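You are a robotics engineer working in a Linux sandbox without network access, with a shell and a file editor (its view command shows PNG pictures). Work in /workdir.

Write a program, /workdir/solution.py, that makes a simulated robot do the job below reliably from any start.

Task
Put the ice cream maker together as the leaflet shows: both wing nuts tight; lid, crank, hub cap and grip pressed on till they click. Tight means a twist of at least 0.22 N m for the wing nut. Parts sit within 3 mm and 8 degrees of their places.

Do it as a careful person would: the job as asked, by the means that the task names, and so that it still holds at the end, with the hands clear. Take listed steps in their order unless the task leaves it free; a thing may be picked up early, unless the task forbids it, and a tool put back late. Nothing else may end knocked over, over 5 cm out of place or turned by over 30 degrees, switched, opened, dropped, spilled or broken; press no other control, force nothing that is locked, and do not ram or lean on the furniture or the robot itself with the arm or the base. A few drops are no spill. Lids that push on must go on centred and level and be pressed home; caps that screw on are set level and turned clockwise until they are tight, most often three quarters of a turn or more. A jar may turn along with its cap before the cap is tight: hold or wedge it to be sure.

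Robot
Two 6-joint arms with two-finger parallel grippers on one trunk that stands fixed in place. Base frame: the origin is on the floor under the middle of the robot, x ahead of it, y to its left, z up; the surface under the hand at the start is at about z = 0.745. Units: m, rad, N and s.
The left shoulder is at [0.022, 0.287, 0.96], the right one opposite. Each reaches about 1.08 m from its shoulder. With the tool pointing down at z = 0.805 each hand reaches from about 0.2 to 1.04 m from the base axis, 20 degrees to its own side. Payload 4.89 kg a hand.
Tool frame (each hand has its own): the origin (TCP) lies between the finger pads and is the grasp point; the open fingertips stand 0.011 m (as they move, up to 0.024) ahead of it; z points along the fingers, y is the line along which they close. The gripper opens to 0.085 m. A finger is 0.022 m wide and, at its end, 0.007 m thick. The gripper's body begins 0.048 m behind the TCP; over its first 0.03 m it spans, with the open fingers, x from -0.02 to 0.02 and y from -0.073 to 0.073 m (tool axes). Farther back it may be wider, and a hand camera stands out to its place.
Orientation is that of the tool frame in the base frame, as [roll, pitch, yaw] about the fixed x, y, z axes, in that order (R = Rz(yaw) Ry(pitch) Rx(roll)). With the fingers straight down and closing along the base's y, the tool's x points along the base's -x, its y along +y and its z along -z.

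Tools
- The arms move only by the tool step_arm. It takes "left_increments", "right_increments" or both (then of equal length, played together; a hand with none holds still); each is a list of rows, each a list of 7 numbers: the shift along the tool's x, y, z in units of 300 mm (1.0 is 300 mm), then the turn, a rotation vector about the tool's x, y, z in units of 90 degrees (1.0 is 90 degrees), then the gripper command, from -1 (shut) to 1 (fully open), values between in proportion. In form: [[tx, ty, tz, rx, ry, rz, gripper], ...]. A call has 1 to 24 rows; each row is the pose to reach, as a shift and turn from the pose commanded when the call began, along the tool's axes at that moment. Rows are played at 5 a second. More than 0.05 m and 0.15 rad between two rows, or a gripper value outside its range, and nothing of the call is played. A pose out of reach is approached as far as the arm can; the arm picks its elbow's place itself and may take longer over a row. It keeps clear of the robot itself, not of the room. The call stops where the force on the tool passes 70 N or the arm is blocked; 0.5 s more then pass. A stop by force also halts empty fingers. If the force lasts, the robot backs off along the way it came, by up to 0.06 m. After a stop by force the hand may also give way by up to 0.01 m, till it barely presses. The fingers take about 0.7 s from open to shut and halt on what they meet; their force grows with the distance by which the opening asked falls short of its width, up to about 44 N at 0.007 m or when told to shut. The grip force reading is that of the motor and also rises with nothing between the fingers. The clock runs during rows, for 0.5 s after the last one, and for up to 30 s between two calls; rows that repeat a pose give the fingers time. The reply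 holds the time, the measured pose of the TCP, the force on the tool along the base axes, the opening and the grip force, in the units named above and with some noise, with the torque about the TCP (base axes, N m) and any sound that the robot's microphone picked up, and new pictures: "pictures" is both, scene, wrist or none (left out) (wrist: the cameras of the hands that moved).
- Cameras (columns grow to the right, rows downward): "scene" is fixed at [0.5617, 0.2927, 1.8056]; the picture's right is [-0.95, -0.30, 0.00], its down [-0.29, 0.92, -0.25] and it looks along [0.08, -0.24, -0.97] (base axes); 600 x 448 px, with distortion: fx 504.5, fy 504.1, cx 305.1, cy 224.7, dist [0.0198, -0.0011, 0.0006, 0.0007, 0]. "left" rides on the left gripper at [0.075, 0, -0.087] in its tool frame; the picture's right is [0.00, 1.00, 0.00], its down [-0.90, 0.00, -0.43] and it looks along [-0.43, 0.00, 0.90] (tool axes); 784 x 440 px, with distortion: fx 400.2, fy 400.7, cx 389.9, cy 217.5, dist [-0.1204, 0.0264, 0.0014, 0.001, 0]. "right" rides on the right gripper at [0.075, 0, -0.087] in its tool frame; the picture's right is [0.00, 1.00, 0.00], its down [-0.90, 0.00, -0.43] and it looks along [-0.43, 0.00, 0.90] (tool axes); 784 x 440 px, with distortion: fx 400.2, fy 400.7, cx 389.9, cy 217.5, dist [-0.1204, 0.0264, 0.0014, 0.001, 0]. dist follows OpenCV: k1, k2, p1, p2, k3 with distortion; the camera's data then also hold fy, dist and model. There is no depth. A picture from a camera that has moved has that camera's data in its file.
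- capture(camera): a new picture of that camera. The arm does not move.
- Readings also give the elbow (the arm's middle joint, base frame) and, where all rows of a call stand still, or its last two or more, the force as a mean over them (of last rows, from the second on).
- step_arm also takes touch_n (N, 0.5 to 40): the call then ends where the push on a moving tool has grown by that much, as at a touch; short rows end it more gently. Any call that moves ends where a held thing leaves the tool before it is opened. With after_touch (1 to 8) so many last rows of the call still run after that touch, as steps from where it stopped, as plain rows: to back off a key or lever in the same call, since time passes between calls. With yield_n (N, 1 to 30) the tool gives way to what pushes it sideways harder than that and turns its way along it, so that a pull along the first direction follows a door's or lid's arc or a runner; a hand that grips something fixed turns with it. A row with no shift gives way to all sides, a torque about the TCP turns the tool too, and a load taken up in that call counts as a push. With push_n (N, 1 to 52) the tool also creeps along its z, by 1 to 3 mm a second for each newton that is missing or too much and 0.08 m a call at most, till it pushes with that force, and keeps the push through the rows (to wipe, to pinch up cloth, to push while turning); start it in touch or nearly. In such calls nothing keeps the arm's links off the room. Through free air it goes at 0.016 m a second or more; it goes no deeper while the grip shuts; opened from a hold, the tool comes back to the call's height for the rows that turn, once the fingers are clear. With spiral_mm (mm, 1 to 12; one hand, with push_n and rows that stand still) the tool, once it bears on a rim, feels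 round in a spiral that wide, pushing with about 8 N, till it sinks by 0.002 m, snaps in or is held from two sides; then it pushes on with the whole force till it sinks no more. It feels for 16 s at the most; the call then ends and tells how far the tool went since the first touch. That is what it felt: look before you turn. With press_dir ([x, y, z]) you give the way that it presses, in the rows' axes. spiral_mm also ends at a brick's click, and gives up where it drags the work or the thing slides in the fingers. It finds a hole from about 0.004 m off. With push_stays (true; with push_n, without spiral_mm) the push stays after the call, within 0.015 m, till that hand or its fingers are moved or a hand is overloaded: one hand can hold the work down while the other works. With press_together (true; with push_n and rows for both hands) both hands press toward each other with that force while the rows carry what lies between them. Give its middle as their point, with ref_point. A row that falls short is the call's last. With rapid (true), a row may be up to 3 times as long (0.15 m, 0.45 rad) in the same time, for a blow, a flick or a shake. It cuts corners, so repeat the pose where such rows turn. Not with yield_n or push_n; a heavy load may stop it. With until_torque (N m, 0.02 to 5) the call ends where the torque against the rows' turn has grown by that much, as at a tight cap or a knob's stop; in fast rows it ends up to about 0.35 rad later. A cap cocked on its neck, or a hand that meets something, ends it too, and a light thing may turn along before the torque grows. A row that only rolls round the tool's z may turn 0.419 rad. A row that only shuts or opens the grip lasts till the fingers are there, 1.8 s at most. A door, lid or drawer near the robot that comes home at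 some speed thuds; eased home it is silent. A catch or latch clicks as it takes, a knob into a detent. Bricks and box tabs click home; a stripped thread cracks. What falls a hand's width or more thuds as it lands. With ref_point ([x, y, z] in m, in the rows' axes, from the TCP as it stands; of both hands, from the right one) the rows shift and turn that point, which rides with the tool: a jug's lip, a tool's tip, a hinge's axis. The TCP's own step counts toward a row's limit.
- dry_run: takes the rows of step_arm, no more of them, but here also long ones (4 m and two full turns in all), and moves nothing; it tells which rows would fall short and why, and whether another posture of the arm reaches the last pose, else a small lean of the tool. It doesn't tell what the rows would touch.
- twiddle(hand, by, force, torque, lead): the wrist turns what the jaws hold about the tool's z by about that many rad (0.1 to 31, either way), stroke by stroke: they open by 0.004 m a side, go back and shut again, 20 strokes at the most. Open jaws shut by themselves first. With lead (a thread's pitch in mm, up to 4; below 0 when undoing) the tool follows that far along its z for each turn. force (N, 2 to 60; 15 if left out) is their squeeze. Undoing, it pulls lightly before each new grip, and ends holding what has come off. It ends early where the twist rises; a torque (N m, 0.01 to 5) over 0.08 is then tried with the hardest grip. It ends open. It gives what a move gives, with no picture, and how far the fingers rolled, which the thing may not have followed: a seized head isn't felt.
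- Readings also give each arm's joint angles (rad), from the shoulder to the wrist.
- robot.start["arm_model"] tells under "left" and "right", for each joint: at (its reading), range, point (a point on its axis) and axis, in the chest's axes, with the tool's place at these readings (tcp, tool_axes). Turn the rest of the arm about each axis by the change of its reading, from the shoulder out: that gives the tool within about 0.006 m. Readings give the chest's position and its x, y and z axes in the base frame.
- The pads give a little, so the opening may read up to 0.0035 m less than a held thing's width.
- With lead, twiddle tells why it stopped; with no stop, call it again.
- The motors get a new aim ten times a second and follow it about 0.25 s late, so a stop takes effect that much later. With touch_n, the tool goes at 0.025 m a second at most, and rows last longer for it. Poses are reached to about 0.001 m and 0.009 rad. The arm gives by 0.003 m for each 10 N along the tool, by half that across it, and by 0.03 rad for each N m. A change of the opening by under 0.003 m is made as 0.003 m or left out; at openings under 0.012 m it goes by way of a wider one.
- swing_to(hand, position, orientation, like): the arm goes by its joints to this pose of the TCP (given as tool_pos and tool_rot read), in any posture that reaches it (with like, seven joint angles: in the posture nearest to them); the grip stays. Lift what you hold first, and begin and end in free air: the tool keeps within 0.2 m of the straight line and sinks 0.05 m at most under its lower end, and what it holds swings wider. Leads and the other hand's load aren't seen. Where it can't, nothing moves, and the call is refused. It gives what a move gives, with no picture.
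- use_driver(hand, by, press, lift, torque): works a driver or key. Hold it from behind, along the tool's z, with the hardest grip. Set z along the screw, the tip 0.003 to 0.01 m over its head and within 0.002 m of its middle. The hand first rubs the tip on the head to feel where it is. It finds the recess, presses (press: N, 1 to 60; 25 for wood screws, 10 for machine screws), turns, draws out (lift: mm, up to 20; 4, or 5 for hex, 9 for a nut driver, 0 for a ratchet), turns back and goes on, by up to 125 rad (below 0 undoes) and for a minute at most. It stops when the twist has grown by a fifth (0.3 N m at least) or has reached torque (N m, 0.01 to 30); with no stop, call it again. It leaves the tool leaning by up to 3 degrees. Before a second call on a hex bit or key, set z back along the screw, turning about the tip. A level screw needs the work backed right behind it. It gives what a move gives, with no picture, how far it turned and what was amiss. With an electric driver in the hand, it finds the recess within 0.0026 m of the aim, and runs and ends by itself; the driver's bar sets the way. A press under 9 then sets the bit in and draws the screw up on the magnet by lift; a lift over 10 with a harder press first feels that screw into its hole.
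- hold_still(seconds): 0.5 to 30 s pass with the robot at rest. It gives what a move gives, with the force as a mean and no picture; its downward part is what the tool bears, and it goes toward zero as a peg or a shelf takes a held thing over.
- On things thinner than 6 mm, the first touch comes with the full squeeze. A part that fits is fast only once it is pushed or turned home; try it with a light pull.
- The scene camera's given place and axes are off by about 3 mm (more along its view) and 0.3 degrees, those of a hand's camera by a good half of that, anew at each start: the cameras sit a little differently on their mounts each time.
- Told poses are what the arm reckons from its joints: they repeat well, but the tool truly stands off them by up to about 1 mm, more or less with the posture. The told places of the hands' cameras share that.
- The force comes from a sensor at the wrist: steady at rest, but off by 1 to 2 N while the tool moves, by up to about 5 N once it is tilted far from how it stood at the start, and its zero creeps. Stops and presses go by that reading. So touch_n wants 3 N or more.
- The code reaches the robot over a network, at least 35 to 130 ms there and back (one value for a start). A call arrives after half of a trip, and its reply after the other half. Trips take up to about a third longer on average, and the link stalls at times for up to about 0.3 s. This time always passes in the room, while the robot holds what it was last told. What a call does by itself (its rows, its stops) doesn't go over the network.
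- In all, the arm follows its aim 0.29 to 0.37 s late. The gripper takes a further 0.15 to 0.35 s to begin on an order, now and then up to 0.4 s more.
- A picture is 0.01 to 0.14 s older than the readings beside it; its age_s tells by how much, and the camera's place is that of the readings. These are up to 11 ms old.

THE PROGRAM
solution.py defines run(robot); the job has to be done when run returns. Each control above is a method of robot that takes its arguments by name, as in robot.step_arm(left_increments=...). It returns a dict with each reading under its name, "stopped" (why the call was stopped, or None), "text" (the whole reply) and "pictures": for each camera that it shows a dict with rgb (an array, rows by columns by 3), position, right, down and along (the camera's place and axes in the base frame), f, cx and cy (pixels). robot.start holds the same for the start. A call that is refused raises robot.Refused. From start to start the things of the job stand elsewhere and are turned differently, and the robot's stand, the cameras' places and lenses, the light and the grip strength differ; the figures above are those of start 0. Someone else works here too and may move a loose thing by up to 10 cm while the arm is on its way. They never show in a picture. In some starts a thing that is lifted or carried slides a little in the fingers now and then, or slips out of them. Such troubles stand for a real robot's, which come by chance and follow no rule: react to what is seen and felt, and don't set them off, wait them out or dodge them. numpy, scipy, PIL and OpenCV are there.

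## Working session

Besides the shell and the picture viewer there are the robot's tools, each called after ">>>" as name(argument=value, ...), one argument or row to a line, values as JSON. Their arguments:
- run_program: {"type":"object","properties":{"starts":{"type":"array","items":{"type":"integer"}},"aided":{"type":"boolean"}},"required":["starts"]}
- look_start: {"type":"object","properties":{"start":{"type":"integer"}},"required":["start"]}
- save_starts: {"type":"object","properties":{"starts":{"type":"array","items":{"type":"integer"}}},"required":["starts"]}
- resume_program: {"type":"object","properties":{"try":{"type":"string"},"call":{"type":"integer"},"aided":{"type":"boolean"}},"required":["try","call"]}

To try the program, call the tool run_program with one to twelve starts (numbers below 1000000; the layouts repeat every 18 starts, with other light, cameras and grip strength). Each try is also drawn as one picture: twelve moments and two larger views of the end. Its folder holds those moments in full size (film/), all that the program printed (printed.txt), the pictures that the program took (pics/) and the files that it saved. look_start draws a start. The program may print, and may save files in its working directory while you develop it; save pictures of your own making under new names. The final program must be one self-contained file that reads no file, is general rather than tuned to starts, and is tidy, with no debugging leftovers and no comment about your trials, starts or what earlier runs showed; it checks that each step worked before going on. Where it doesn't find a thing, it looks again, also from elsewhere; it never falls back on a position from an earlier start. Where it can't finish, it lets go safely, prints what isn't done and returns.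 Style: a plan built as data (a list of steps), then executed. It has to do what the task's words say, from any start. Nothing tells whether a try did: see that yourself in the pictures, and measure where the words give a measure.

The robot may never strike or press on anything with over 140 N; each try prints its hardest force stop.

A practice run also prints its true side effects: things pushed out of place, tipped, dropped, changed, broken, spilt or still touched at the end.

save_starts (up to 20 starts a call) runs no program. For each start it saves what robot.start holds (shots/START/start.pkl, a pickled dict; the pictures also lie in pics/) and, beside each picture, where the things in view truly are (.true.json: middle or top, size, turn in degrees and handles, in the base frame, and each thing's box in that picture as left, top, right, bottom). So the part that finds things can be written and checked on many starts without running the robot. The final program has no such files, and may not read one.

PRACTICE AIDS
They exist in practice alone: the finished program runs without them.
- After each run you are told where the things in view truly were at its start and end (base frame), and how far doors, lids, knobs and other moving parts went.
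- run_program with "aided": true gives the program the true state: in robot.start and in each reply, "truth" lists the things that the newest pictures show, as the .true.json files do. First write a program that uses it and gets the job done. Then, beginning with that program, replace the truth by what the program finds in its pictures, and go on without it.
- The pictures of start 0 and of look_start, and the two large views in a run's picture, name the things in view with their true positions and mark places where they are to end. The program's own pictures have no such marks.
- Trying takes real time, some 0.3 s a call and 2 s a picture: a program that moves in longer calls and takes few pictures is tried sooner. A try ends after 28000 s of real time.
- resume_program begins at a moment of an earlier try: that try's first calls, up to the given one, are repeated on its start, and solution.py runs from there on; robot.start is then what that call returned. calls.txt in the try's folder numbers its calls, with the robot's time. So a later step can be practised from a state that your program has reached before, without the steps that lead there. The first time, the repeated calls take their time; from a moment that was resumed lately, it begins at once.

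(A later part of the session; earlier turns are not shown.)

>>> run_program(
  starts=[2018,2020,2022,2024,2026,2029,2030],
  aided=false,
)

```text
start 2018: the program ran to its end; ended at 1386 s after 735 calls; force stops 0; side effects: none; picture: runs/033_start2018/film.png
truly, at the start (base frame, m): ice cream maker tub middle [0.767, 0.004, 0.826], turned -111.0 degrees; cream can middle [0.755, 0.349, 0.807], turned 38.0 degrees; dasher middle [0.815, 0.226, 0.841], turned 68.0 degrees; freezer bridge middle [0.845, -0.292, 0.769], turned -92.0 degrees; shaft bushing middle [0.694, 0.202, 0.765], turned -80.0 degrees; cream can lid middle [0.626, 0.359, 0.766], turned -47.0 degrees; wing nut middle [0.73, -0.164, 0.765], turned 167.0 degrees; wing nut middle [0.681, -0.185, 0.765], turned -104.0 degrees; freezer crank middle [0.594, -0.227, 0.762], turned -40.0 degrees; hub cap middle [0.691, -0.435, 0.758], turned -55.0 degrees; crank grip middle [0.662, -0.312, 0.768], turned 79.0 degrees
truly, at the end (base frame, m): ice cream maker tub middle [0.768, 0.003, 0.826], turned -112.0 degrees; cream can middle [0.768, 0.004, 0.813], turned 13.0 degrees; dasher middle [0.769, 0.004, 0.851], turned 69.0 degrees; freezer bridge middle [0.769, 0.004, 0.891], turned -112.0 degrees; shaft bushing middle [0.769, 0.004, 0.895], turned -88.0 degrees; cream can lid middle [0.768, 0.004, 0.87], turned -90.0 degrees; wing nut middle [0.733, -0.084, 0.907], turned -6.0 degrees; wing nut middle [0.803, 0.091, 0.907], turned 144.0 degrees; freezer crank middle [0.758, -0.026, 0.929], turned -111.0 degrees; hub cap middle [0.769, 0.004, 0.937], turned 24.0 degrees; crank grip middle [0.746, -0.057, 0.953], turned 84.0 degrees
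can: in its place
dasher: in its place
lid: clicked home
bridge: in its place
bushing: in its place
bridge: in its place
first wing nut: the first wing nut has moved
first wing nut: tight at 0.37 N m
second wing nut: tight at 0.38 N m
crank: clicked home
hub cap: clicked home
grip: clicked home
The ice cream maker is put together.

start 2020: the program ran to its end; ended at 1280 s after 662 calls; force stops 0; side effects: none; picture: runs/033_start2020/film.png
truly, at the start (base frame, m): ice cream maker tub middle [0.773, 0.012, 0.826], turned -93.0 degrees; cream can middle [0.914, 0.266, 0.807], turned 19.0 degrees; dasher middle [0.651, 0.225, 0.841], turned -179.0 degrees; freezer bridge middle [0.87, -0.29, 0.769], turned -90.0 degrees; shaft bushing middle [0.828, 0.227, 0.765], turned -11.0 degrees; cream can lid middle [0.637, 0.43, 0.763], turned -179.0 degrees; wing nut middle [0.631, -0.255, 0.765], turned 60.0 degrees; wing nut middle [0.653, -0.138, 0.754], turned -168.0 degrees; freezer crank middle [0.69, -0.238, 0.777], turned -90.0 degrees; hub cap middle [0.811, -0.458, 0.754], turned -53.0 degrees; crank grip middle [0.818, -0.403, 0.768], turned -176.0 degrees; second ice cream maker parts board middle [0.77, -0.29, 0.759], turned -90.0 degrees
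truly, at the end (base frame, m): ice cream maker tub middle [0.772, 0.011, 0.826], turned -93.0 degrees; cream can middle [0.773, 0.012, 0.813], turned 4.0 degrees; dasher middle [0.773, 0.012, 0.851], turned 87.0 degrees; freezer bridge middle [0.773, 0.011, 0.891], turned 87.0 degrees; shaft bushing middle [0.773, 0.012, 0.895], turned -26.0 degrees; cream can lid middle [0.773, 0.012, 0.87], turned 139.0 degrees; wing nut middle [0.778, 0.105, 0.907], turned 149.0 degrees; wing nut middle [0.767, -0.083, 0.907], turned 178.0 degrees; freezer crank middle [0.772, -0.02, 0.929], turned -93.0 degrees; hub cap middle [0.773, 0.012, 0.937], turned 32.0 degrees; crank grip middle [0.77, -0.054, 0.953], turned -46.0 degrees
can: in its place
dasher: in its place
lid: clicked home
bridge: in its place
bushing: in its place
bridge: in its place
first wing nut: the fingers didn't close on the first wing nut as they should
first wing nut: tight at 0.45 N m
second wing nut: tight at 0.38 N m
crank: clicked home
hub cap: clicked home
grip: clicked home
The ice cream maker is put together.

start 2022: the program ran to its end; ended at 1462 s after 733 calls; force stops 0; side effects: none; picture: runs/033_start2022/film.png
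truly, at the start (base frame, m): ice cream maker tub middle [0.654, -0.021, 0.826], turned -82.0 degrees; cream can middle [0.794, 0.407, 0.807], turned -18.0 degrees; dasher middle [0.604, 0.155, 0.841], turned 20.0 degrees; freezer bridge middle [0.854, -0.286, 0.765], turned 122.0 degrees; shaft bushing middle [0.658, 0.231, 0.765], turned -85.0 degrees; cream can lid middle [0.656, 0.325, 0.767], turned 75.0 degrees; wing nut middle [0.792, -0.124, 0.753], turned -169.0 degrees; wing nut middle [0.689, -0.247, 0.765], turned 65.0 degrees; freezer crank middle [0.64, -0.238, 0.777], turned -90.0 degrees; hub cap middle [0.748, -0.345, 0.764], turned -24.0 degrees; crank grip middle [0.775, -0.433, 0.763], turned -134.0 degrees; first ice cream maker parts board middle [0.713, 0.295, 0.756], turned -85.0 degrees; second ice cream maker parts board middle [0.72, -0.29, 0.759], turned -90.0 degrees
truly, at the end (base frame, m): ice cream maker tub middle [0.653, -0.022, 0.826], turned -83.0 degrees; cream can middle [0.654, -0.022, 0.813], turned -51.0 degrees; freezer bridge middle [0.653, -0.023, 0.891], turned -82.0 degrees; shaft bushing middle [0.654, -0.023, 0.895], turned -103.0 degrees; cream can lid middle [0.654, -0.022, 0.87], turned 44.0 degrees; wing nut middle [0.665, -0.115, 0.907], turned -7.0 degrees; wing nut middle [0.641, 0.071, 0.907], turned 17.0 degrees; freezer crank middle [0.66, -0.054, 0.929], turned -79.0 degrees; hub cap middle [0.654, -0.022, 0.937], turned 5.0 degrees; crank grip middle [0.666, -0.087, 0.953], turned 46.0 degrees
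can: in its place
dasher: in its place
lid: clicked home
bridge: in its place
bushing: in its place
bridge: in its place
first wing nut: tight at 0.41 N m
second wing nut: tight at 0.37 N m
crank: the crank slipped out of the fingers
crank: clicked home
hub cap: clicked home
grip: the grip slipped out of the fingers
grip: clicked home
The ice cream maker is put together.

start 2024: the program ran to its end; ended at 545 s after 272 calls; force stops 0; side effects: none; picture: runs/033_start2024/film.png
truly, at the start (base frame, m): ice cream maker tub middle [0.733, 0.045, 0.826], turned -88.0 degrees; cream can middle [0.75, 0.45, 0.807], turned -81.0 degrees; dasher middle [0.838, 0.276, 0.841], turned 90.0 degrees; freezer bridge middle [0.86, -0.18, 0.764], turned -53.0 degrees; shaft bushing middle [0.63, 0.279, 0.765], turned 3.0 degrees; cream can lid middle [0.594, 0.399, 0.767], turned -22.0 degrees; wing nut middle [0.636, -0.256, 0.765], turned 123.0 degrees; wing nut middle [0.699, -0.239, 0.765], turned 154.0 degrees; freezer crank middle [0.58, -0.156, 0.763], turned -25.0 degrees; hub cap middle [0.548, -0.326, 0.754], turned -93.0 degrees; crank grip middle [0.718, -0.425, 0.758], turned 53.0 degrees; second ice cream maker parts board middle [0.72, -0.24, 0.759], turned -90.0 degrees; first ice cream maker parts board middle [0.731, 0.374, 0.756], turned -77.0 degrees
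truly, at the end (base frame, m): ice cream maker tub middle [0.733, 0.045, 0.826], turned -88.0 degrees; cream can middle [0.733, 0.046, 0.813], turned -110.0 degrees; dasher middle [0.838, 0.276, 0.841], turned 90.0 degrees; freezer bridge middle [0.86, -0.18, 0.764], turned -53.0 degrees; shaft bushing middle [0.63, 0.279, 0.765], turned 3.0 degrees; cream can lid middle [0.594, 0.399, 0.767], turned -22.0 degrees; wing nut middle [0.636, -0.256, 0.765], turned 123.0 degrees; wing nut middle [0.699, -0.239, 0.765], turned 154.0 degrees; freezer crank middle [0.58, -0.156, 0.763], turned -25.0 degrees; hub cap middle [0.548, -0.326, 0.754], turned -93.0 degrees; crank grip middle [0.718, -0.425, 0.758], turned 53.0 degrees; first ice cream maker parts board middle [0.731, 0.374, 0.756], turned -77.0 degrees
can: in its place
dasher: the left camera can't get a view of it
dasher: the left camera can't get a view of it
dasher: the left camera can't get a view of it
dasher: the left camera can't get a view of it
dasher: the left camera can't get a view of it
dasher: the left camera can't get a view of it
dasher: the left camera can't get a view of it
dasher: the left camera can't get a view of it
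dasher: the left camera can't get a view of it
dasher: the left camera can't get a view of it
dasher: the left camera can't get a view of it
dasher: the left camera can't get a view of it
dasher: the left camera can't get a view of it
dasher: the left camera can't get a view of it
Not done: dasher, lid, bridge, bushing, first wing nut, second wing nut, crank, hub cap, grip

start 2026: the program ran to its end; ended at 1419 s after 757 calls; force stops 0; side effects: none; picture: runs/033_start2026/film.png
truly, at the start (base frame, m): ice cream maker tub middle [0.611, -0.081, 0.826], turned 5.0 degrees; cream can middle [0.746, 0.296, 0.807], turned 89.0 degrees; dasher middle [0.679, 0.093, 0.841], turned 62.0 degrees; freezer bridge middle [0.72, -0.34, 0.769], turned -90.0 degrees; shaft bushing middle [0.584, 0.119, 0.765], turned 147.0 degrees; cream can lid middle [0.638, 0.229, 0.767], turned -152.0 degrees; wing nut middle [0.608, -0.282, 0.765], turned -159.0 degrees; wing nut middle [0.488, -0.359, 0.765], turned 49.0 degrees; freezer crank middle [0.54, -0.288, 0.777], turned -90.0 degrees; hub cap middle [0.635, -0.471, 0.764], turned -111.0 degrees; crank grip middle [0.851, -0.423, 0.758], turned -16.0 degrees; first ice cream maker parts board middle [0.615, 0.206, 0.756], turned -88.0 degrees; second ice cream maker parts board middle [0.62, -0.34, 0.759], turned -90.0 degrees
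truly, at the end (base frame, m): ice cream maker tub middle [0.609, -0.081, 0.826], turned 4.0 degrees; cream can middle [0.609, -0.082, 0.813], turned 64.0 degrees; freezer bridge middle [0.609, -0.082, 0.891], turned 4.0 degrees; shaft bushing middle [0.609, -0.082, 0.895], turned 139.0 degrees; cream can lid middle [0.609, -0.082, 0.87], turned -169.0 degrees; wing nut middle [0.516, -0.088, 0.907], turned -175.0 degrees; wing nut middle [0.703, -0.074, 0.907], turned -3.0 degrees; freezer crank middle [0.64, -0.08, 0.929], turned 4.0 degrees; hub cap middle [0.608, -0.082, 0.937], turned -73.0 degrees; crank grip middle [0.674, -0.078, 0.953], turned -85.0 degrees; second ice cream maker parts board middle [0.619, -0.34, 0.759], turned -90.0 degrees
can: in its place
dasher: in its place
lid: clicked home
bridge: in its place
bushing: in its place
bridge: in its place
first wing nut: tight at 0.37 N m
second wing nut: tight at 0.35 N m
crank: clicked home
hub cap: clicked home
grip: the grip slipped out of the fingers
grip: the fingers met something on their way to the grip
grip: the fingers met something on their way to the grip
grip: clicked home
The ice cream maker is put together.

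start 2029: the program ran to its end; ended at 1532 s after 762 calls; force stops 0; side effects: none; picture: runs/033_start2029/film.png
truly, at the start (base frame, m): ice cream maker tub middle [0.712, -0.012, 0.826], turned 175.0 degrees; cream can middle [0.714, 0.382, 0.807], turned 92.0 degrees; dasher middle [0.765, 0.162, 0.841], turned -178.0 degrees; freezer bridge middle [0.886, -0.302, 0.751], turned -90.0 degrees; shaft bushing middle [0.846, 0.23, 0.755], turned 144.0 degrees; cream can lid middle [0.581, 0.338, 0.767], turned -120.0 degrees; wing nut middle [0.65, -0.145, 0.759], turned -113.0 degrees; wing nut middle [0.561, -0.213, 0.754], turned -128.0 degrees; freezer crank middle [0.64, -0.238, 0.777], turned -90.0 degrees; hub cap middle [0.774, -0.4, 0.764], turned 102.0 degrees; crank grip middle [0.716, -0.338, 0.768], turned 107.0 degrees; second ice cream maker parts board middle [0.72, -0.29, 0.759], turned -90.0 degrees; first ice cream maker parts board middle [0.691, 0.278, 0.756], turned -84.0 degrees
truly, at the end (base frame, m): ice cream maker tub middle [0.712, -0.013, 0.826], turned 173.0 degrees; cream can middle [0.712, -0.014, 0.813], turned 64.0 degrees; dasher middle [0.712, -0.014, 0.851], turned 172.0 degrees; freezer bridge middle [0.713, -0.014, 0.891], turned -7.0 degrees; shaft bushing middle [0.712, -0.015, 0.895], turned 124.0 degrees; cream can lid middle [0.712, -0.014, 0.87], turned -155.0 degrees; wing nut middle [0.805, -0.025, 0.907], turned 10.0 degrees; wing nut middle [0.619, -0.001, 0.907], turned -170.0 degrees; freezer crank middle [0.681, -0.01, 0.929], turned 172.0 degrees; hub cap middle [0.712, -0.014, 0.937], turned 136.0 degrees; crank grip middle [0.647, -0.005, 0.953], turned 140.0 degrees
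can: in its place
dasher: in its place
lid: clicked home
bridge: the fingers didn't close on the bridge as they should
bridge: the fingers met something on their way to the bridge
bridge: in its place
bushing: in its place
bridge: in its place
first wing nut: tight at 0.35 N m
second wing nut: tight at 0.36 N m
crank: clicked home
hub cap: clicked home
grip: clicked home
The ice cream maker is put together.

start 2030: the program ran to its end; ended at 1387 s after 713 calls; force stops 0; side effects: none; picture: runs/033_start2030/film.png
truly, at the start (base frame, m): ice cream maker tub middle [0.649, -0.015, 0.826], turned -92.0 degrees; cream can middle [0.675, 0.349, 0.807], turned -88.0 degrees; dasher middle [0.742, 0.187, 0.841], turned -49.0 degrees; freezer bridge middle [0.815, -0.227, 0.765], turned -111.0 degrees; shaft bushing middle [0.546, 0.209, 0.765], turned 25.0 degrees; cream can lid middle [0.566, 0.386, 0.767], turned 166.0 degrees; wing nut middle [0.629, -0.241, 0.765], turned -21.0 degrees; wing nut middle [0.509, -0.16, 0.753], turned 78.0 degrees; freezer crank middle [0.529, -0.284, 0.762], turned 41.0 degrees; hub cap middle [0.638, -0.411, 0.764], turned 112.0 degrees; crank grip middle [0.643, -0.328, 0.768], turned 32.0 degrees; second ice cream maker parts board middle [0.673, -0.301, 0.759], turned -93.0 degrees; first ice cream maker parts board middle [0.678, 0.297, 0.756], turned -93.0 degrees
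truly, at the end (base frame, m): ice cream maker tub middle [0.648, -0.017, 0.826], turned -91.0 degrees; cream can middle [0.649, -0.017, 0.813], turned -129.0 degrees; freezer bridge middle [0.649, -0.018, 0.891], turned -91.0 degrees; shaft bushing middle [0.649, -0.018, 0.895], turned 3.0 degrees; cream can lid middle [0.649, -0.017, 0.87], turned 126.0 degrees; wing nut middle [0.647, -0.111, 0.907], turned 0.0 degrees; wing nut middle [0.65, 0.077, 0.907], turned 2.0 degrees; freezer crank middle [0.65, -0.05, 0.929], turned -89.0 degrees; hub cap middle [0.649, -0.018, 0.937], turned 158.0 degrees; crank grip middle [0.65, -0.084, 0.953], turned 35.0 degrees; second ice cream maker parts board middle [0.673, -0.301, 0.759], turned -93.0 degrees; first ice cream maker parts board middle [0.678, 0.297, 0.756], turned -93.0 degrees
truly, parts that move: brown carton right bottom flap turns from 90 (shut) to 0 (open) degrees: -0 at the start, -0 to -0 on the way, -0 at the end; brown carton back bottom flap turns from 90 (shut) to 0 (open) degrees: 0 at the start, 0 to 0 on the way, 0 at the end; brown carton back wall turns from 90 (shut) to 0 (open) degrees: 178 at the start, 178 to 178 on the way, 178 at the end
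can: in its place
dasher: in its place
lid: clicked home
bridge: in its place
bushing: in its place
bridge: in its place
first wing nut: tight at 0.42 N m
second wing nut: the second wing nut has moved
second wing nut: tight at 0.35 N m
crank: clicked home
hub cap: clicked home
grip: clicked home
The ice cream maker is put together.
```

View /workdir/runs/033_start2024/film.png

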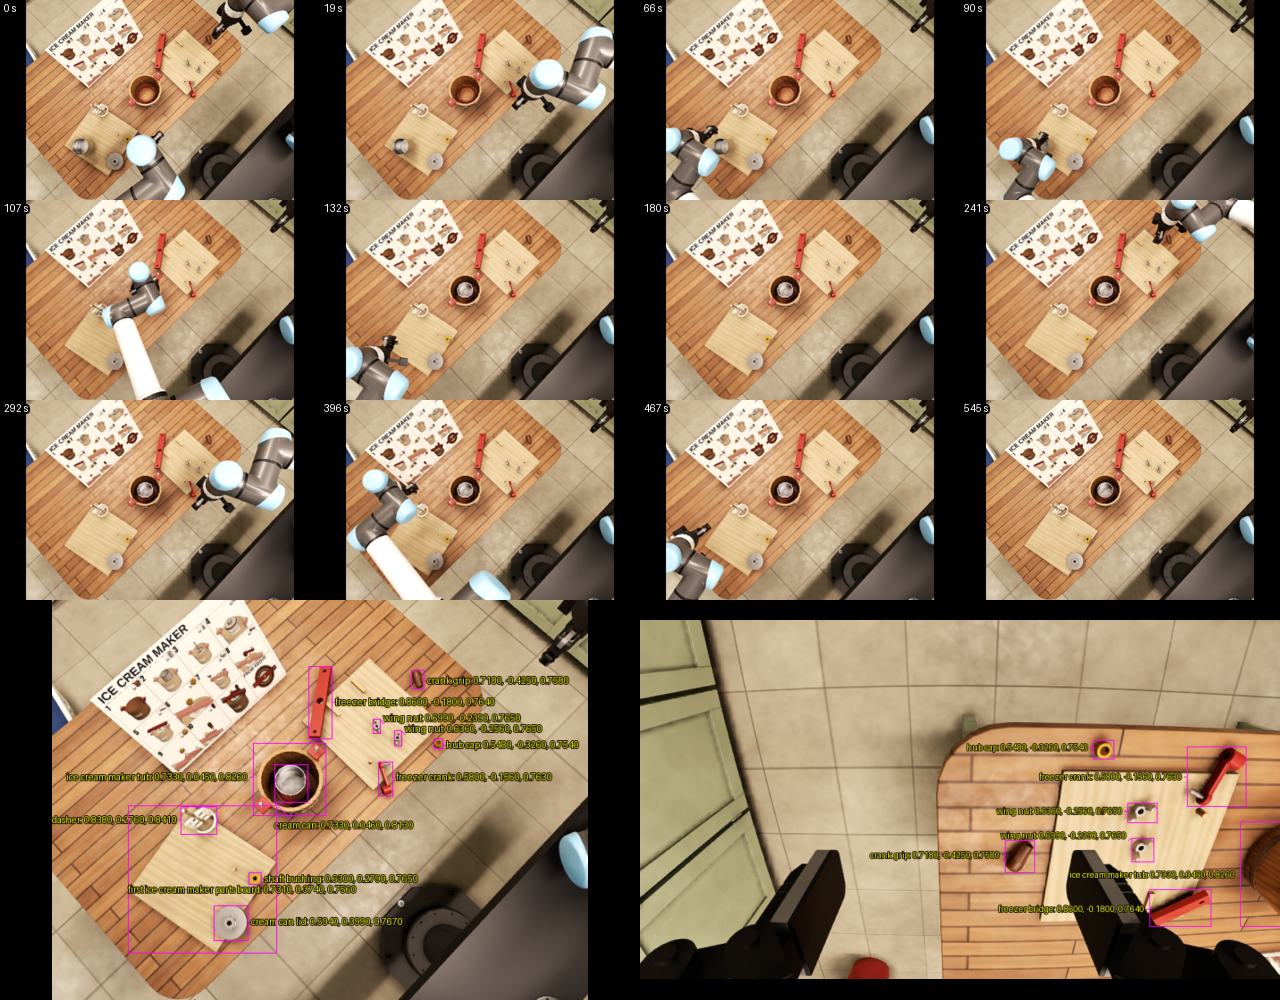

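```bash
cd /workdir && ls runs/033_start2024 && ls runs/033_start2024/pics | head -100 && sed -n 1,140p runs/033_start2024/calls.txt | cut -c1-200
```

```text
calls.txt
film
film.png
pics
printed.txt
solution.py
000_left.json
000_left.png
000_right.json
000_right.png
000_scene.json
000_scene.png
003_left.json
003_left.png
006_left.json
006_left.png
008_left.json
008_left.png
010_left.json
010_left.png
013_left.json
013_left.png
015_left.json
015_left.png
019_right.json
019_right.png
021_right.json
021_right.png
023_right.json
023_right.png
026_right.json
026_right.png
028_right.json
028_right.png
030_right.json
030_right.png
034_left.json
034_left.png
037_left.json
037_left.png
039_left.json
039_left.png
042_left.json
042_left.png
044_left.json
044_left.png
047_left.json
047_left.png
050_left.json
050_left.png
059_left.json
059_left.png
072_left.json
072_left.png
074_left.json
074_left.png
077_left.json
077_left.png
079_left.json
079_left.png
081_left.json
081_left.png
083_left.json
083_left.png
086_left.json
086_left.png
088_left.json
088_left.png
091_right.json
091_right.png
094_right.json
094_right.png
096_right.json
096_right.png
098_right.json
098_right.png
100_right.json
100_right.png
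103_right.json
103_right.png
107_left.json
107_left.png
109_left.json
109_left.png
111_left.json
111_left.png
113_left.json
113_left.png
116_left.json
116_left.png
118_left.json
118_left.png
121_right.json
121_right.png
123_right.json
123_right.png
126_right.json
126_right.png
128_right.json
128_right.png
130_right.json
130_right.png
132_right.json
132_right.png
136_right.json
136_right.png
1 2.0 s step_arm
2 3.6 s step_arm
3 3.6 s capture
4 5.5 s step_arm
5 5.5 s capture
6 7.3 s step_arm
7 7.4 s capture
8 9.8 s step_arm
9 9.8 s capture
10 11.6 s step_arm
11 11.7 s capture
12 13.5 s step_arm
13 13.5 s capture
14 15.9 s step_arm
15 18.8 s step_arm
16 18.9 s capture
17 20.7 s step_arm
18 20.7 s capture
19 22.5 s step_arm
20 22.6 s capture
21 25.1 s step_arm
22 25.1 s capture
23 26.9 s step_arm
24 27.0 s capture
25 28.8 s step_arm
26 28.8 s capture
27 60.4 s step_arm
28 64.2 s step_arm
29 64.2 s capture
30 65.8 s step_arm
31 65.9 s capture
32 68.1 s step_arm
33 68.1 s capture
34 71.3 s step_arm
35 71.3 s capture
36 73.1 s step_arm
37 73.2 s capture
38 76.6 s step_arm
39 76.6 s capture
40 83.3 s step_arm
41 83.4 s capture
42 86.2 s step_arm
43 87.7 s step_arm
44 89.8 s step_arm
45 91.5 s step_arm
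46 95.2 s step_arm
47 98.8 s step_arm
48 98.9 s capture
49 100.3 s step_arm
50 103.9 s step_arm
51 107.2 s step_arm
52 109.4 s step_arm
53 110.5 s step_arm
54 112.5 s step_arm
55 113.8 s step_arm
56 115.4 s step_arm
57 117.2 s step_arm
58 117.2 s capture
59 119.0 s step_arm
60 119.1 s capture
61 123.6 s step_arm
62 123.6 s capture
63 125.4 s step_arm
64 125.5 s capture
65 127.2 s step_arm
66 127.3 s capture
67 129.8 s step_arm
68 129.9 s capture
69 131.7 s step_arm
70 131.7 s capture
71 133.5 s step_arm
72 133.6 s capture
73 135.6 s step_arm
74 138.5 s step_arm
75 138.6 s capture
76 140.4 s step_arm
77 140.4 s capture
78 142.2 s step_arm
79 142.3 s capture
80 144.4 s step_arm
81 144.5 s capture
82 146.3 s step_arm
83 146.3 s capture
84 148.1 s step_arm
85 148.2 s capture
86 180.1 s step_arm
87 182.9 s step_arm
88 182.9 s capture
89 184.7 s step_arm
90 184.8 s capture
91 186.6 s step_arm
92 186.6 s capture
93 189.0 s step_arm
94 189.1 s capture
95 190.8 s step_arm
96 190.9 s capture
97 192.7 s step_arm
98 192.7 s capture
99 194.7 s step_arm
100 197.7 s step_arm
101 197.7 s capture
102 199.5 s step_arm
103 199.6 s capture
104 201.3 s step_arm
105 201.4 s capture
106 203.8 s step_arm
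107 203.9 s capture
108 205.6 s step_arm
109 205.7 s capture
110 207.5 s step_arm
111 207.5 s capture
112 240.9 s step_arm
113 244.0 s step_arm
114 244.1 s capture
115 245.9 s step_arm
116 245.9 s capture
117 248.3 s step_arm
118 248.4 s capture
119 255.9 s step_arm
120 255.9 s capture
121 259.7 s step_arm
122 259.8 s capture
123 264.2 s step_arm
124 268.6 s step_arm
125 268.6 s capture
126 275.5 s step_arm
127 278.3 s step_arm
128 278.3 s capture
129 280.1 s step_arm
130 280.2 s capture
131 281.9 s step_arm
132 282.0 s capture
133 284.4 s step_arm
134 284.4 s capture
135 286.2 s step_arm
136 286.3 s capture
137 288.1 s step_arm
138 288.1 s capture
139 289.5 s step_arm
140 292.5 s step_arm
```

```bash
cd /workdir && wc -l src/* && cat src/e_arm.py
```

```text
   109 src/a_base.py
   266 src/b_shapes.py
   256 src/c_vision.py
   317 src/d_search.py
   366 src/e_arm.py
   217 src/f_grasp.py
   686 src/g_job.py
  2217 total


# ---------------------------------------------------------------- arms

DOWN = pose(np.diag([-1.0, 1, -1]))
UPPER_ARM, FOREARM, WRIST, WRIST_ASIDE, TOOL_LENGTH = 0.425, 0.392, 0.1, 0.134, 0.242
WIDE_OPEN = 0.085
MOST_ROLL = 2.97


class Trouble(Exception):
    """A step didn't go as it should."""


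class Lost(Trouble):
    """A part is nowhere to be seen."""


@functools.lru_cache(maxsize=None)
def gripper_skin(width_mm):
    """Points on the gripper in the tool frame, and the extra room that each needs."""
    pieces = [carry(at, shape.skin) for shape, at in gripper(width_mm * MM)] + [HOUSING.skin]
    room = [np.full(len(points), extra * MM) for points, extra in zip(pieces, (0, 0, 1.5, 1.5, 4, 4))]
    return np.vstack(pieces), np.concatenate(room)


class Hand:
    """One arm with its gripper and camera."""

    def __init__(self, robot, side, room, latest):
        self.robot, self.side, self.room, self.latest = robot, side, room, latest
        self.sign = 1 if side == "left" else -1
        self.base = np.add(latest["chest position"], robot.start["arm_model"][side]["point"][0])
        self.jaw = 1.0
        self.load = None  # the thing that it holds
        self.held_at = np.eye(4)  # the pose of that thing in the tool frame
        self.held_width = 0.0
        self.taken_from = None  # the pose in which that thing lay
        self.clicks = 0  # how often a part was heard to click home, less how often to pop out
        self.idle = np.zeros(3), np.zeros(3)  # the readings of force and torque in free air
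        self.lens = View(robot.start["pictures"][side], CAMERA)

    # ---- readings

    @property
    def tool(self):
        turned = Rotation.from_euler("xyz", self.latest[self.side + "_tool_rot"])
        return pose(turned.as_matrix(), self.latest[self.side + "_tool_pos"])

    @property
    def width(self):
        return float(np.clip(self.latest[self.side + "_gripper_width"], 0, WIDE_OPEN))

    @property
    def force(self):
        return np.array(self.latest[self.side + "_ft_force"])

    @property
    def torque(self):
        return np.array(self.latest[self.side + "_ft_torque"])

    @property
    def drag(self):
        """The level part of the force that things put on the hand."""
        return (self.force - self.idle[0]) * (1, 1, 0)

    @property
    def resistance(self):
        """The torque against a clockwise turn."""
        return (self.torque - self.idle[1])[2]

    @property
    def roll(self):
        return self.posture(self.tool[None])[1][0]

    # ---- where the arm can go

    def posture(self, tools):
        """For a stack of tool poses: in reach or not, the wrist's roll, its zero, points along the links."""
        x, z = tools[:, :3, 0], tools[:, :3, 2]
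        wrist = tools[:, :3, 3] - TOOL_LENGTH * z - self.base
        aside = np.minimum(WRIST_ASIDE / np.maximum(norm(wrist[:, :2]), 1e-6), 1)
        waist = np.arctan2(wrist[:, 1], wrist[:, 0]) + self.sign * np.arcsin(aside)
        out = np.c_[np.cos(waist), np.sin(waist), 0 * waist]
        left = np.cross(Z, out)
        zero = unit(np.cross(left, z))
        knee = wrist + WRIST * zero
        ahead, up = np.sum(knee * out, 1), knee[:, 2]
        cosine = (ahead ** 2 + up ** 2 - UPPER_ARM ** 2 - FOREARM ** 2) / (2 * UPPER_ARM * FOREARM)
        bend = np.arccos(np.clip(cosine, -1, 1))
        lean = np.arctan2(ahead, up) - np.arctan2(FOREARM * np.sin(bend), UPPER_ARM + FOREARM * np.cos(bend))
        roll = np.arctan2(np.sum(np.cross(zero, x) * z, 1), np.sum(zero * x, 1))
        good = ((bend > 0.3) & (bend < 2.6) & (ahead > 0.15) & (np.abs(roll) < MOST_ROLL)
                & (np.abs(np.sum(z * left, 1)) < 0.9))
        elbow = UPPER_ARM * (np.sin(lean)[:, None] * out + np.cos(lean)[:, None] * Z)
        across = self.sign * WRIST_ASIDE * left
        links = [wrist + k * z for k in (0.04, 0, -0.03)] + [knee + k * across for k in (-0.2, 0.2, 0.6)]
        links += [knee + across + k * (elbow - knee - across) for k in np.linspace(0, 1, 8)]
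        return good, roll, zero, np.stack(links, 1) + self.base

    def reaches(self, *tools):
        return bool(self.posture(np.array(tools))[0].all())

    def clearance(self, tools, width=None, skip=(), load=None):
        """For each tool pose, how far arm, gripper and load keep from the table and the things on it."""
        tools = np.array(tools)
        points, extra = gripper_skin(round(self.width / MM if width is None else width / MM))
        if load is None and self.load:
            load = self.load.shape, self.held_at
        if load:
            skin = carry(load[1], load[0].skin[::len(load[0].skin) // 500 + 1])
            points, extra = np.vstack([points, skin]), np.r_[extra, np.zeros(len(skin))]
        near = (self.room.distance(carry(tools, points), skip) - extra).min(1)
        return np.minimum(near, self.room.distance(self.posture(tools)[3], skip, far=0.1).min(1) - 0.06)

    def way(self, start, goal, spacing=0.046, turning=0.135):
        """Poses from start to goal: a straight line, with the wrist's roll kept inside its range."""
        shares = np.linspace(0, 1, 41)[:, None]
        out = np.tile(np.eye(4), (len(shares), 1, 1))
        out[:, :3, 3] = start[:3, 3] + shares * (goal[:3, 3] - start[:3, 3])
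        out[:, :3, 2] = z = unit(start[:3, 2] + shares * (goal[:3, 2] - start[:3, 2]))
        first, last = self.posture(np.array([start, goal]))[1]
        roll, zero = first + shares * (last - first), self.posture(out)[2]
        out[:, :3, 0] = np.cos(roll) * zero + np.sin(roll) * np.cross(z, zero)
        out[:, :3, 1] = np.cross(z, out[:, :3, 0])
        turns = norm(rotvec(np.swapaxes(out[:-1, :3, :3], 1, 2) @ out[1:, :3, :3]))
        effort = np.r_[0, np.cumsum(np.maximum(gap(start, goal)[0] / 40 / spacing, turns / turning) + 1e-9)]
        marks = np.interp(np.linspace(0, effort[-1], int(np.ceil(effort[-1])) + 1)[1:], effort, np.arange(41))
        return np.array([blend(out[min(int(m), 39)], out[min(int(m), 39) + 1], m - min(int(m), 39))[0] for m in marks])

    def raised(self, tool, height):
        """The pose lifted to a height, and drawn in as far as the arm needs for that."""
        tool = shift(0, 0, max(0, height - tool[2, 3])) @ tool
        inward = unit((self.base - tool[:3, 3]) * (1, 1, 0))
        for back in np.arange(0, 0.2, 0.02):
            if self.reaches(shift(back * inward) @ tool):
                return shift(back * inward) @ tool
        return tool

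    def is_clear(self, start, goal, room):
        tools = self.way(start, goal, 0.02, 0.12)
        return self.clearance(tools).min() > room

    def way_out(self, tool, room):
        """The nearest pose beside this one that has a clear way to it and a clear way up."""
        for aside in np.vstack([[0, 0], *[circle(far, count=8) for far in (0.02, 0.045, 0.08)]]):
            out = shift(*aside, 0) @ tool
            above = self.raised(out, 1.05)
            if self.reaches(out) and self.is_clear(tool, out, room) and self.is_clear(out, above, room):
                return out
        return tool

    def arch(self, start, goal, room, margin=0.025):
        """The corners of the lowest clear way up, over and down to a pose; None if there is none."""
        best, most = None, 1.5 * MM
        for height in [0, *np.arange(min(start[2, 3], goal[2, 3]) + 0.03, 1.22, 0.03)]:
            stops = [start, self.raised(start, height), self.raised(goal, height), goal]
            legs = [self.way(a, b, 0.02, 0.12) for a, b in zip(stops[1:], stops[2:])]
            over = self.clearance(legs[0]).min() if self.posture(np.concatenate(legs)[1:])[0].all() else 0
            if over > most and self.is_clear(*stops[:2], room) and self.is_clear(*stops[2:], MM):
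                best, most = stops, over
                if over > margin:
                    break
        return best

    def skim(self, start, goal, room, margin=0.025):
        """Stops on a way that keeps a load as low over the things as is safe; None if there is none."""
        stops = np.concatenate([[start], self.way(start, goal, 0.02, 0.13)])
        heights, low = stops[:, 2, 3], np.ones(len(stops), bool)
        heights[:] = heights.min()
        while low.any() and heights.max() < 1.22:
            low[low] = self.clearance(stops[low]) < margin
            heights[low] += 0.01
        heights[[0, -1]] = np.maximum(heights[[0, -1]], (start[2, 3], goal[2, 3]))
        ridge = np.minimum(np.maximum.accumulate(heights), np.maximum.accumulate(heights[::-1])[::-1])
        heights[:] = maximum_filter1d(ridge, 3)
        clear = (self.reaches(*stops) and self.clearance(stops).min() > margin / 2
                 and self.is_clear(start, stops[0], room) and self.is_clear(stops[-1], goal, MM))
        return list(stops) if clear else None

    def route(self, goal):
        """Poses along a clear way to a pose."""
        start = self.tool
        room = min(MM, self.clearance([start])[0] - 2 * MM)
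        stops = (self.load and self.skim(start, goal, room) or self.arch(start, goal, room)
                 or self.arch(self.way_out(start, room), self.way_out(goal, MM), room))
        if not stops:
            raise Trouble(f"the {self.side} arm finds no clear way")
        legs = [(a, b) for a, b in zip([start, *stops], [*stops, goal]) if max(gap(a, b)) > 1e-6] or [(start, goal)]
        return np.concatenate([self.way(a, b, self.spacing(a, b)) for a, b in legs])

    def spacing(self, start, goal):
        """How far to go in a row: least when coming down among the things."""
        if goal[2, 3] < min(1.0, start[2, 3] - 0.01):
            return min(0.018 * gap(start, goal)[0] / (start[2, 3] - goal[2, 3]), 0.024)
        return 0.024 if self.load else 0.046

    # ---- moving

    def send(self, steps, **options):
        """Play steps (shift in m, turn in rad, in the tool's axes); tells why it stopped, if it did."""
        rows = [[*np.divide(step[:3], 0.3), *np.divide(step[3:], np.pi / 2), self.jaw] for step in steps]
        try:
            reply = self.robot.step_arm(**{self.side + "_increments": np.array(rows).tolist()}, **options)
        except self.robot.Refused as refusal:
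            raise Trouble(f"a move was refused: {refusal}") from refusal
        self.latest.clear()
        self.latest.update(reply)
        heard = str(reply.get("heard", ""))
        self.clicks += heard.count("snap") + heard.count("click") - heard.count("pop")
        if self.load and self.width < self.held_width - 2.5 * MM:
            raise Trouble(f"the {self.unload().name} slipped out of the fingers")
        return reply["stopped"]

    def unload(self):
        """Reckon the held thing as left where it is."""
        thing, self.load = self.load, None
        thing.pose = self.tool @ self.held_at
        return thing

    def play(self, tools, **options):
        tools = np.concatenate([tools, tools[-1:]])
        for part in np.array_split(tools, -(-len(tools) // 22)):
            steps = inv(self.tool) @ part
            stopped = self.send(np.c_[steps[:, :3, 3], rotvec(steps)], **options)
            if stopped:
                return stopped
        return None

    def slide(self, goal, speed=0.15, **options):
        """Go straight to a pose close by."""
        length, degrees = gap(self.tool, goal)
        count = int(np.ceil(max(length / speed * 5, degrees / 7, 1)))
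        return self.play(blend(self.tool, goal, np.arange(1, count + 1) / count), **options)

    def travel(self, goal):
        stopped = self.play(self.route(goal))
        if stopped or gap(self.tool, goal)[0] > 0.01:
            raise Trouble(f"the {self.side} hand didn't get there: {stopped}")

    def settle(self, goal):
        for _ in range(2):
            length, degrees = gap(self.tool, goal)
            if length > 0.6 * MM or degrees > 0.6:
                self.slide(goal)

    def twist(self, degrees, pace, **options):
        """Roll the wrist clockwise, by at most pace degrees a row."""
        calls = int(np.ceil(abs(degrees) / pace / 22))
        shares = np.linspace(0, 1 / calls, 1 + int(np.ceil(abs(degrees) / pace / calls)))[1:]
        steps = np.outer(np.r_[shares, shares[-1]], (0, 0, 0, 0, 0, np.radians(degrees)))
        return any(self.send(steps, **options) for _ in range(calls))

    def bear_down(self, newtons, shifts=np.zeros((6, 3))):
        """Push straight down, while making level shifts."""
        self.send(np.c_[shifts @ self.tool[:3, :3], 0 * shifts], push_n=newtons, press_dir=(-self.tool[2, :3]).tolist())

    def tare(self):
        """Take the readings of a hand that touches nothing."""
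        self.idle = self.force, self.torque

    def ease(self):
        """Give way sideways, till the hand no longer drags at what it holds."""
        for _ in range(4):
            if norm(self.drag) > 2.5:
                self.slide(shift(min(0.2 * norm(self.drag), 1) * MM * unit(self.drag)) @ self.tool)

    def grip(self, width):
        jaw, self.jaw = self.jaw, float(np.clip(2 * width / WIDE_OPEN - 1, -1, 1))
        if jaw != self.jaw:
            self.send(np.zeros((1, 6)))

    def let_go(self):
        """Open the fingers a little, draw them back till they are clear, and open them wide."""
        if self.load:
            self.unload()
            self.grip(self.width + 0.012)
        backs = [self.tool @ shift(0, 0, -back) for back in np.arange(0.035, 0.2, 0.015)]
        clear = np.minimum(self.clearance(backs), self.clearance(backs, WIDE_OPEN)) > 0.008
        back = backs[np.argmax(clear)]
        for _ in range(3):  # after a push, a part of the way goes into taking that off
            if gap(self.tool, back)[0] > 0.004:
                self.slide(back, 0.08)
        self.grip(WIDE_OPEN)

    def park(self):
        goal = shift(0.5, 0.52 * self.sign, 1.08) @ DOWN
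        if gap(self.tool, goal)[0] > 0.02:
            self.travel(goal)

    # ---- looking

    def lens_at(self, tool, picture=None):
        """The camera's view with the tool at this pose: of a picture, or just to see what would be in sight."""
        view = View(picture, self.lens.eye, tuning=self.lens.tuning) if picture else copy.copy(self.lens)
        view.riders = gripper(self.width) + ([(self.load.shape, self.held_at)] if self.load else [])
        return view.moved(tool)

    def look(self):
        picture = self.robot.capture(camera=self.side)["pictures"][self.side]
        return self.lens_at(camera_pose(picture) @ inv(CAMERA), picture)

    def calibrate(self, views):
        """Find the camera's true place from where its pictures show the open fingers, and its colour cast."""
        pads = Shape(*[Solid(PAD, depth=(-7.3, 0), at=at @ UPRIGHT, step=1) for _, at in fingers(WIDE_OPEN)])
        own = [view.moved(self.lens.eye @ inv(view.eye)) for view in views]
        for view in own:
            view.riders = []
        bright = np.max([view.rgb for view in own], (0, 3)) > 90

        def fitness(fit):
            """How well the edges fit, and how well the pads' inner sides part dark from bright."""
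            wide, mid, slim = [own[0].cover([carry(shift(0, side * by, 0) @ fit.pose, solid.hull)
                                             for solid, side in zip(pads.solids, (1, -1))])
                               for by in (-0.003, 0, 0.003)]
            return fit.share + bright[wide > mid].mean() - bright[mid > slim].mean()

        give = 2, 2, 2, 0.01, 0.01, 0.01
        seen = max((refine(pads, shift(np.multiply(off, MM)), own[::3], give=give)
                    for off in itertools.product((-2, 2), (-2, 0, 2), (-3, 0, 3))), key=fitness)
        seen = refine(pads, seen.pose, own, give=give, blurs=(1.5, 1, 0.8))
        change = inv(self.lens.eye) @ inv(seen.pose) @ self.lens.eye
        balance(views)
        self.lens.tuning = views[0].tuning
        for view in [*views, self.lens]:
            view.eye = view.eye @ change

    def viewpoints(self, marks, distance, count, skip=(), avoid=()):
        """Tool poses that show the marked points from several sides."""
        middle = marks.mean(0)
        outward = heading(middle - self.base)
        tools, costs = [], []
        for yaw, lean, (right, down, worse), far in itertools.product(
                (0, 30, -30, 60, -60, 90, -90, 135, -135, 180), (0, 20, 40),
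                ((0.6, -0.05, 0), (-0.6, -0.05, 0), (0, -0.3, 0.3), (0, 0, 0.4), (0.6, -0.3, 0.3), (-0.6, -0.3, 0.3)),
                (1, 1.3, 1.7, 2.2)):
            turned = turn(Z, outward) @ turn(Y, -lean) @ turn(Z, yaw) @ DOWN
            target = carry(turned @ self.lens.eye, far * distance * unit([[right, down, 1]]))[0]
            tools.append(shift(middle - target) @ turned)
            costs.append(abs(yaw) / 90 + lean / 40 + worse + 3 * np.log(far))
        tools = np.array(tools)
        costs = np.where(self.posture(tools)[0], costs, np.inf)
        sides = unit((tools @ self.lens.eye)[:, :3, 3] - middle)
        costs += 8 * np.maximum(0, 0.65 - sides[:, 2])
        bodies, chosen = self.room.bodies(skip), []
        taken = [unit(view.eye[:3, 3] - middle) for view in avoid]
        while len(chosen) < count:
            alike = sum(np.maximum(0, 35 - np.degrees(np.arccos(np.clip(sides @ side, -1, 1)))) / 8 for side in taken)
            k = np.argmin(costs + alike)
            if np.isinf(costs[k]):
                break
            costs[k] = np.inf
            if self.lens_at(tools[k]).sees(marks, bodies).mean() > 0.85 and self.clearance([tools[k]])[0] > 0.02:
                chosen.append(tools[k])
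                taken.append(sides[k])
        if not chosen:
            raise Trouble(f"the {self.side} camera can't get a view of it")
        return min(itertools.permutations(chosen), key=lambda order: sum(
            gap(a, b)[0] + gap(a, b)[1] / 200 for a, b in zip((self.tool, *order), order)))

    def look_round(self, marks, distance, count, **more):
        views = []
        for tool in self.viewpoints(marks, distance, count, **more):
            self.travel(tool)
            views.append(self.look())
        return views
```

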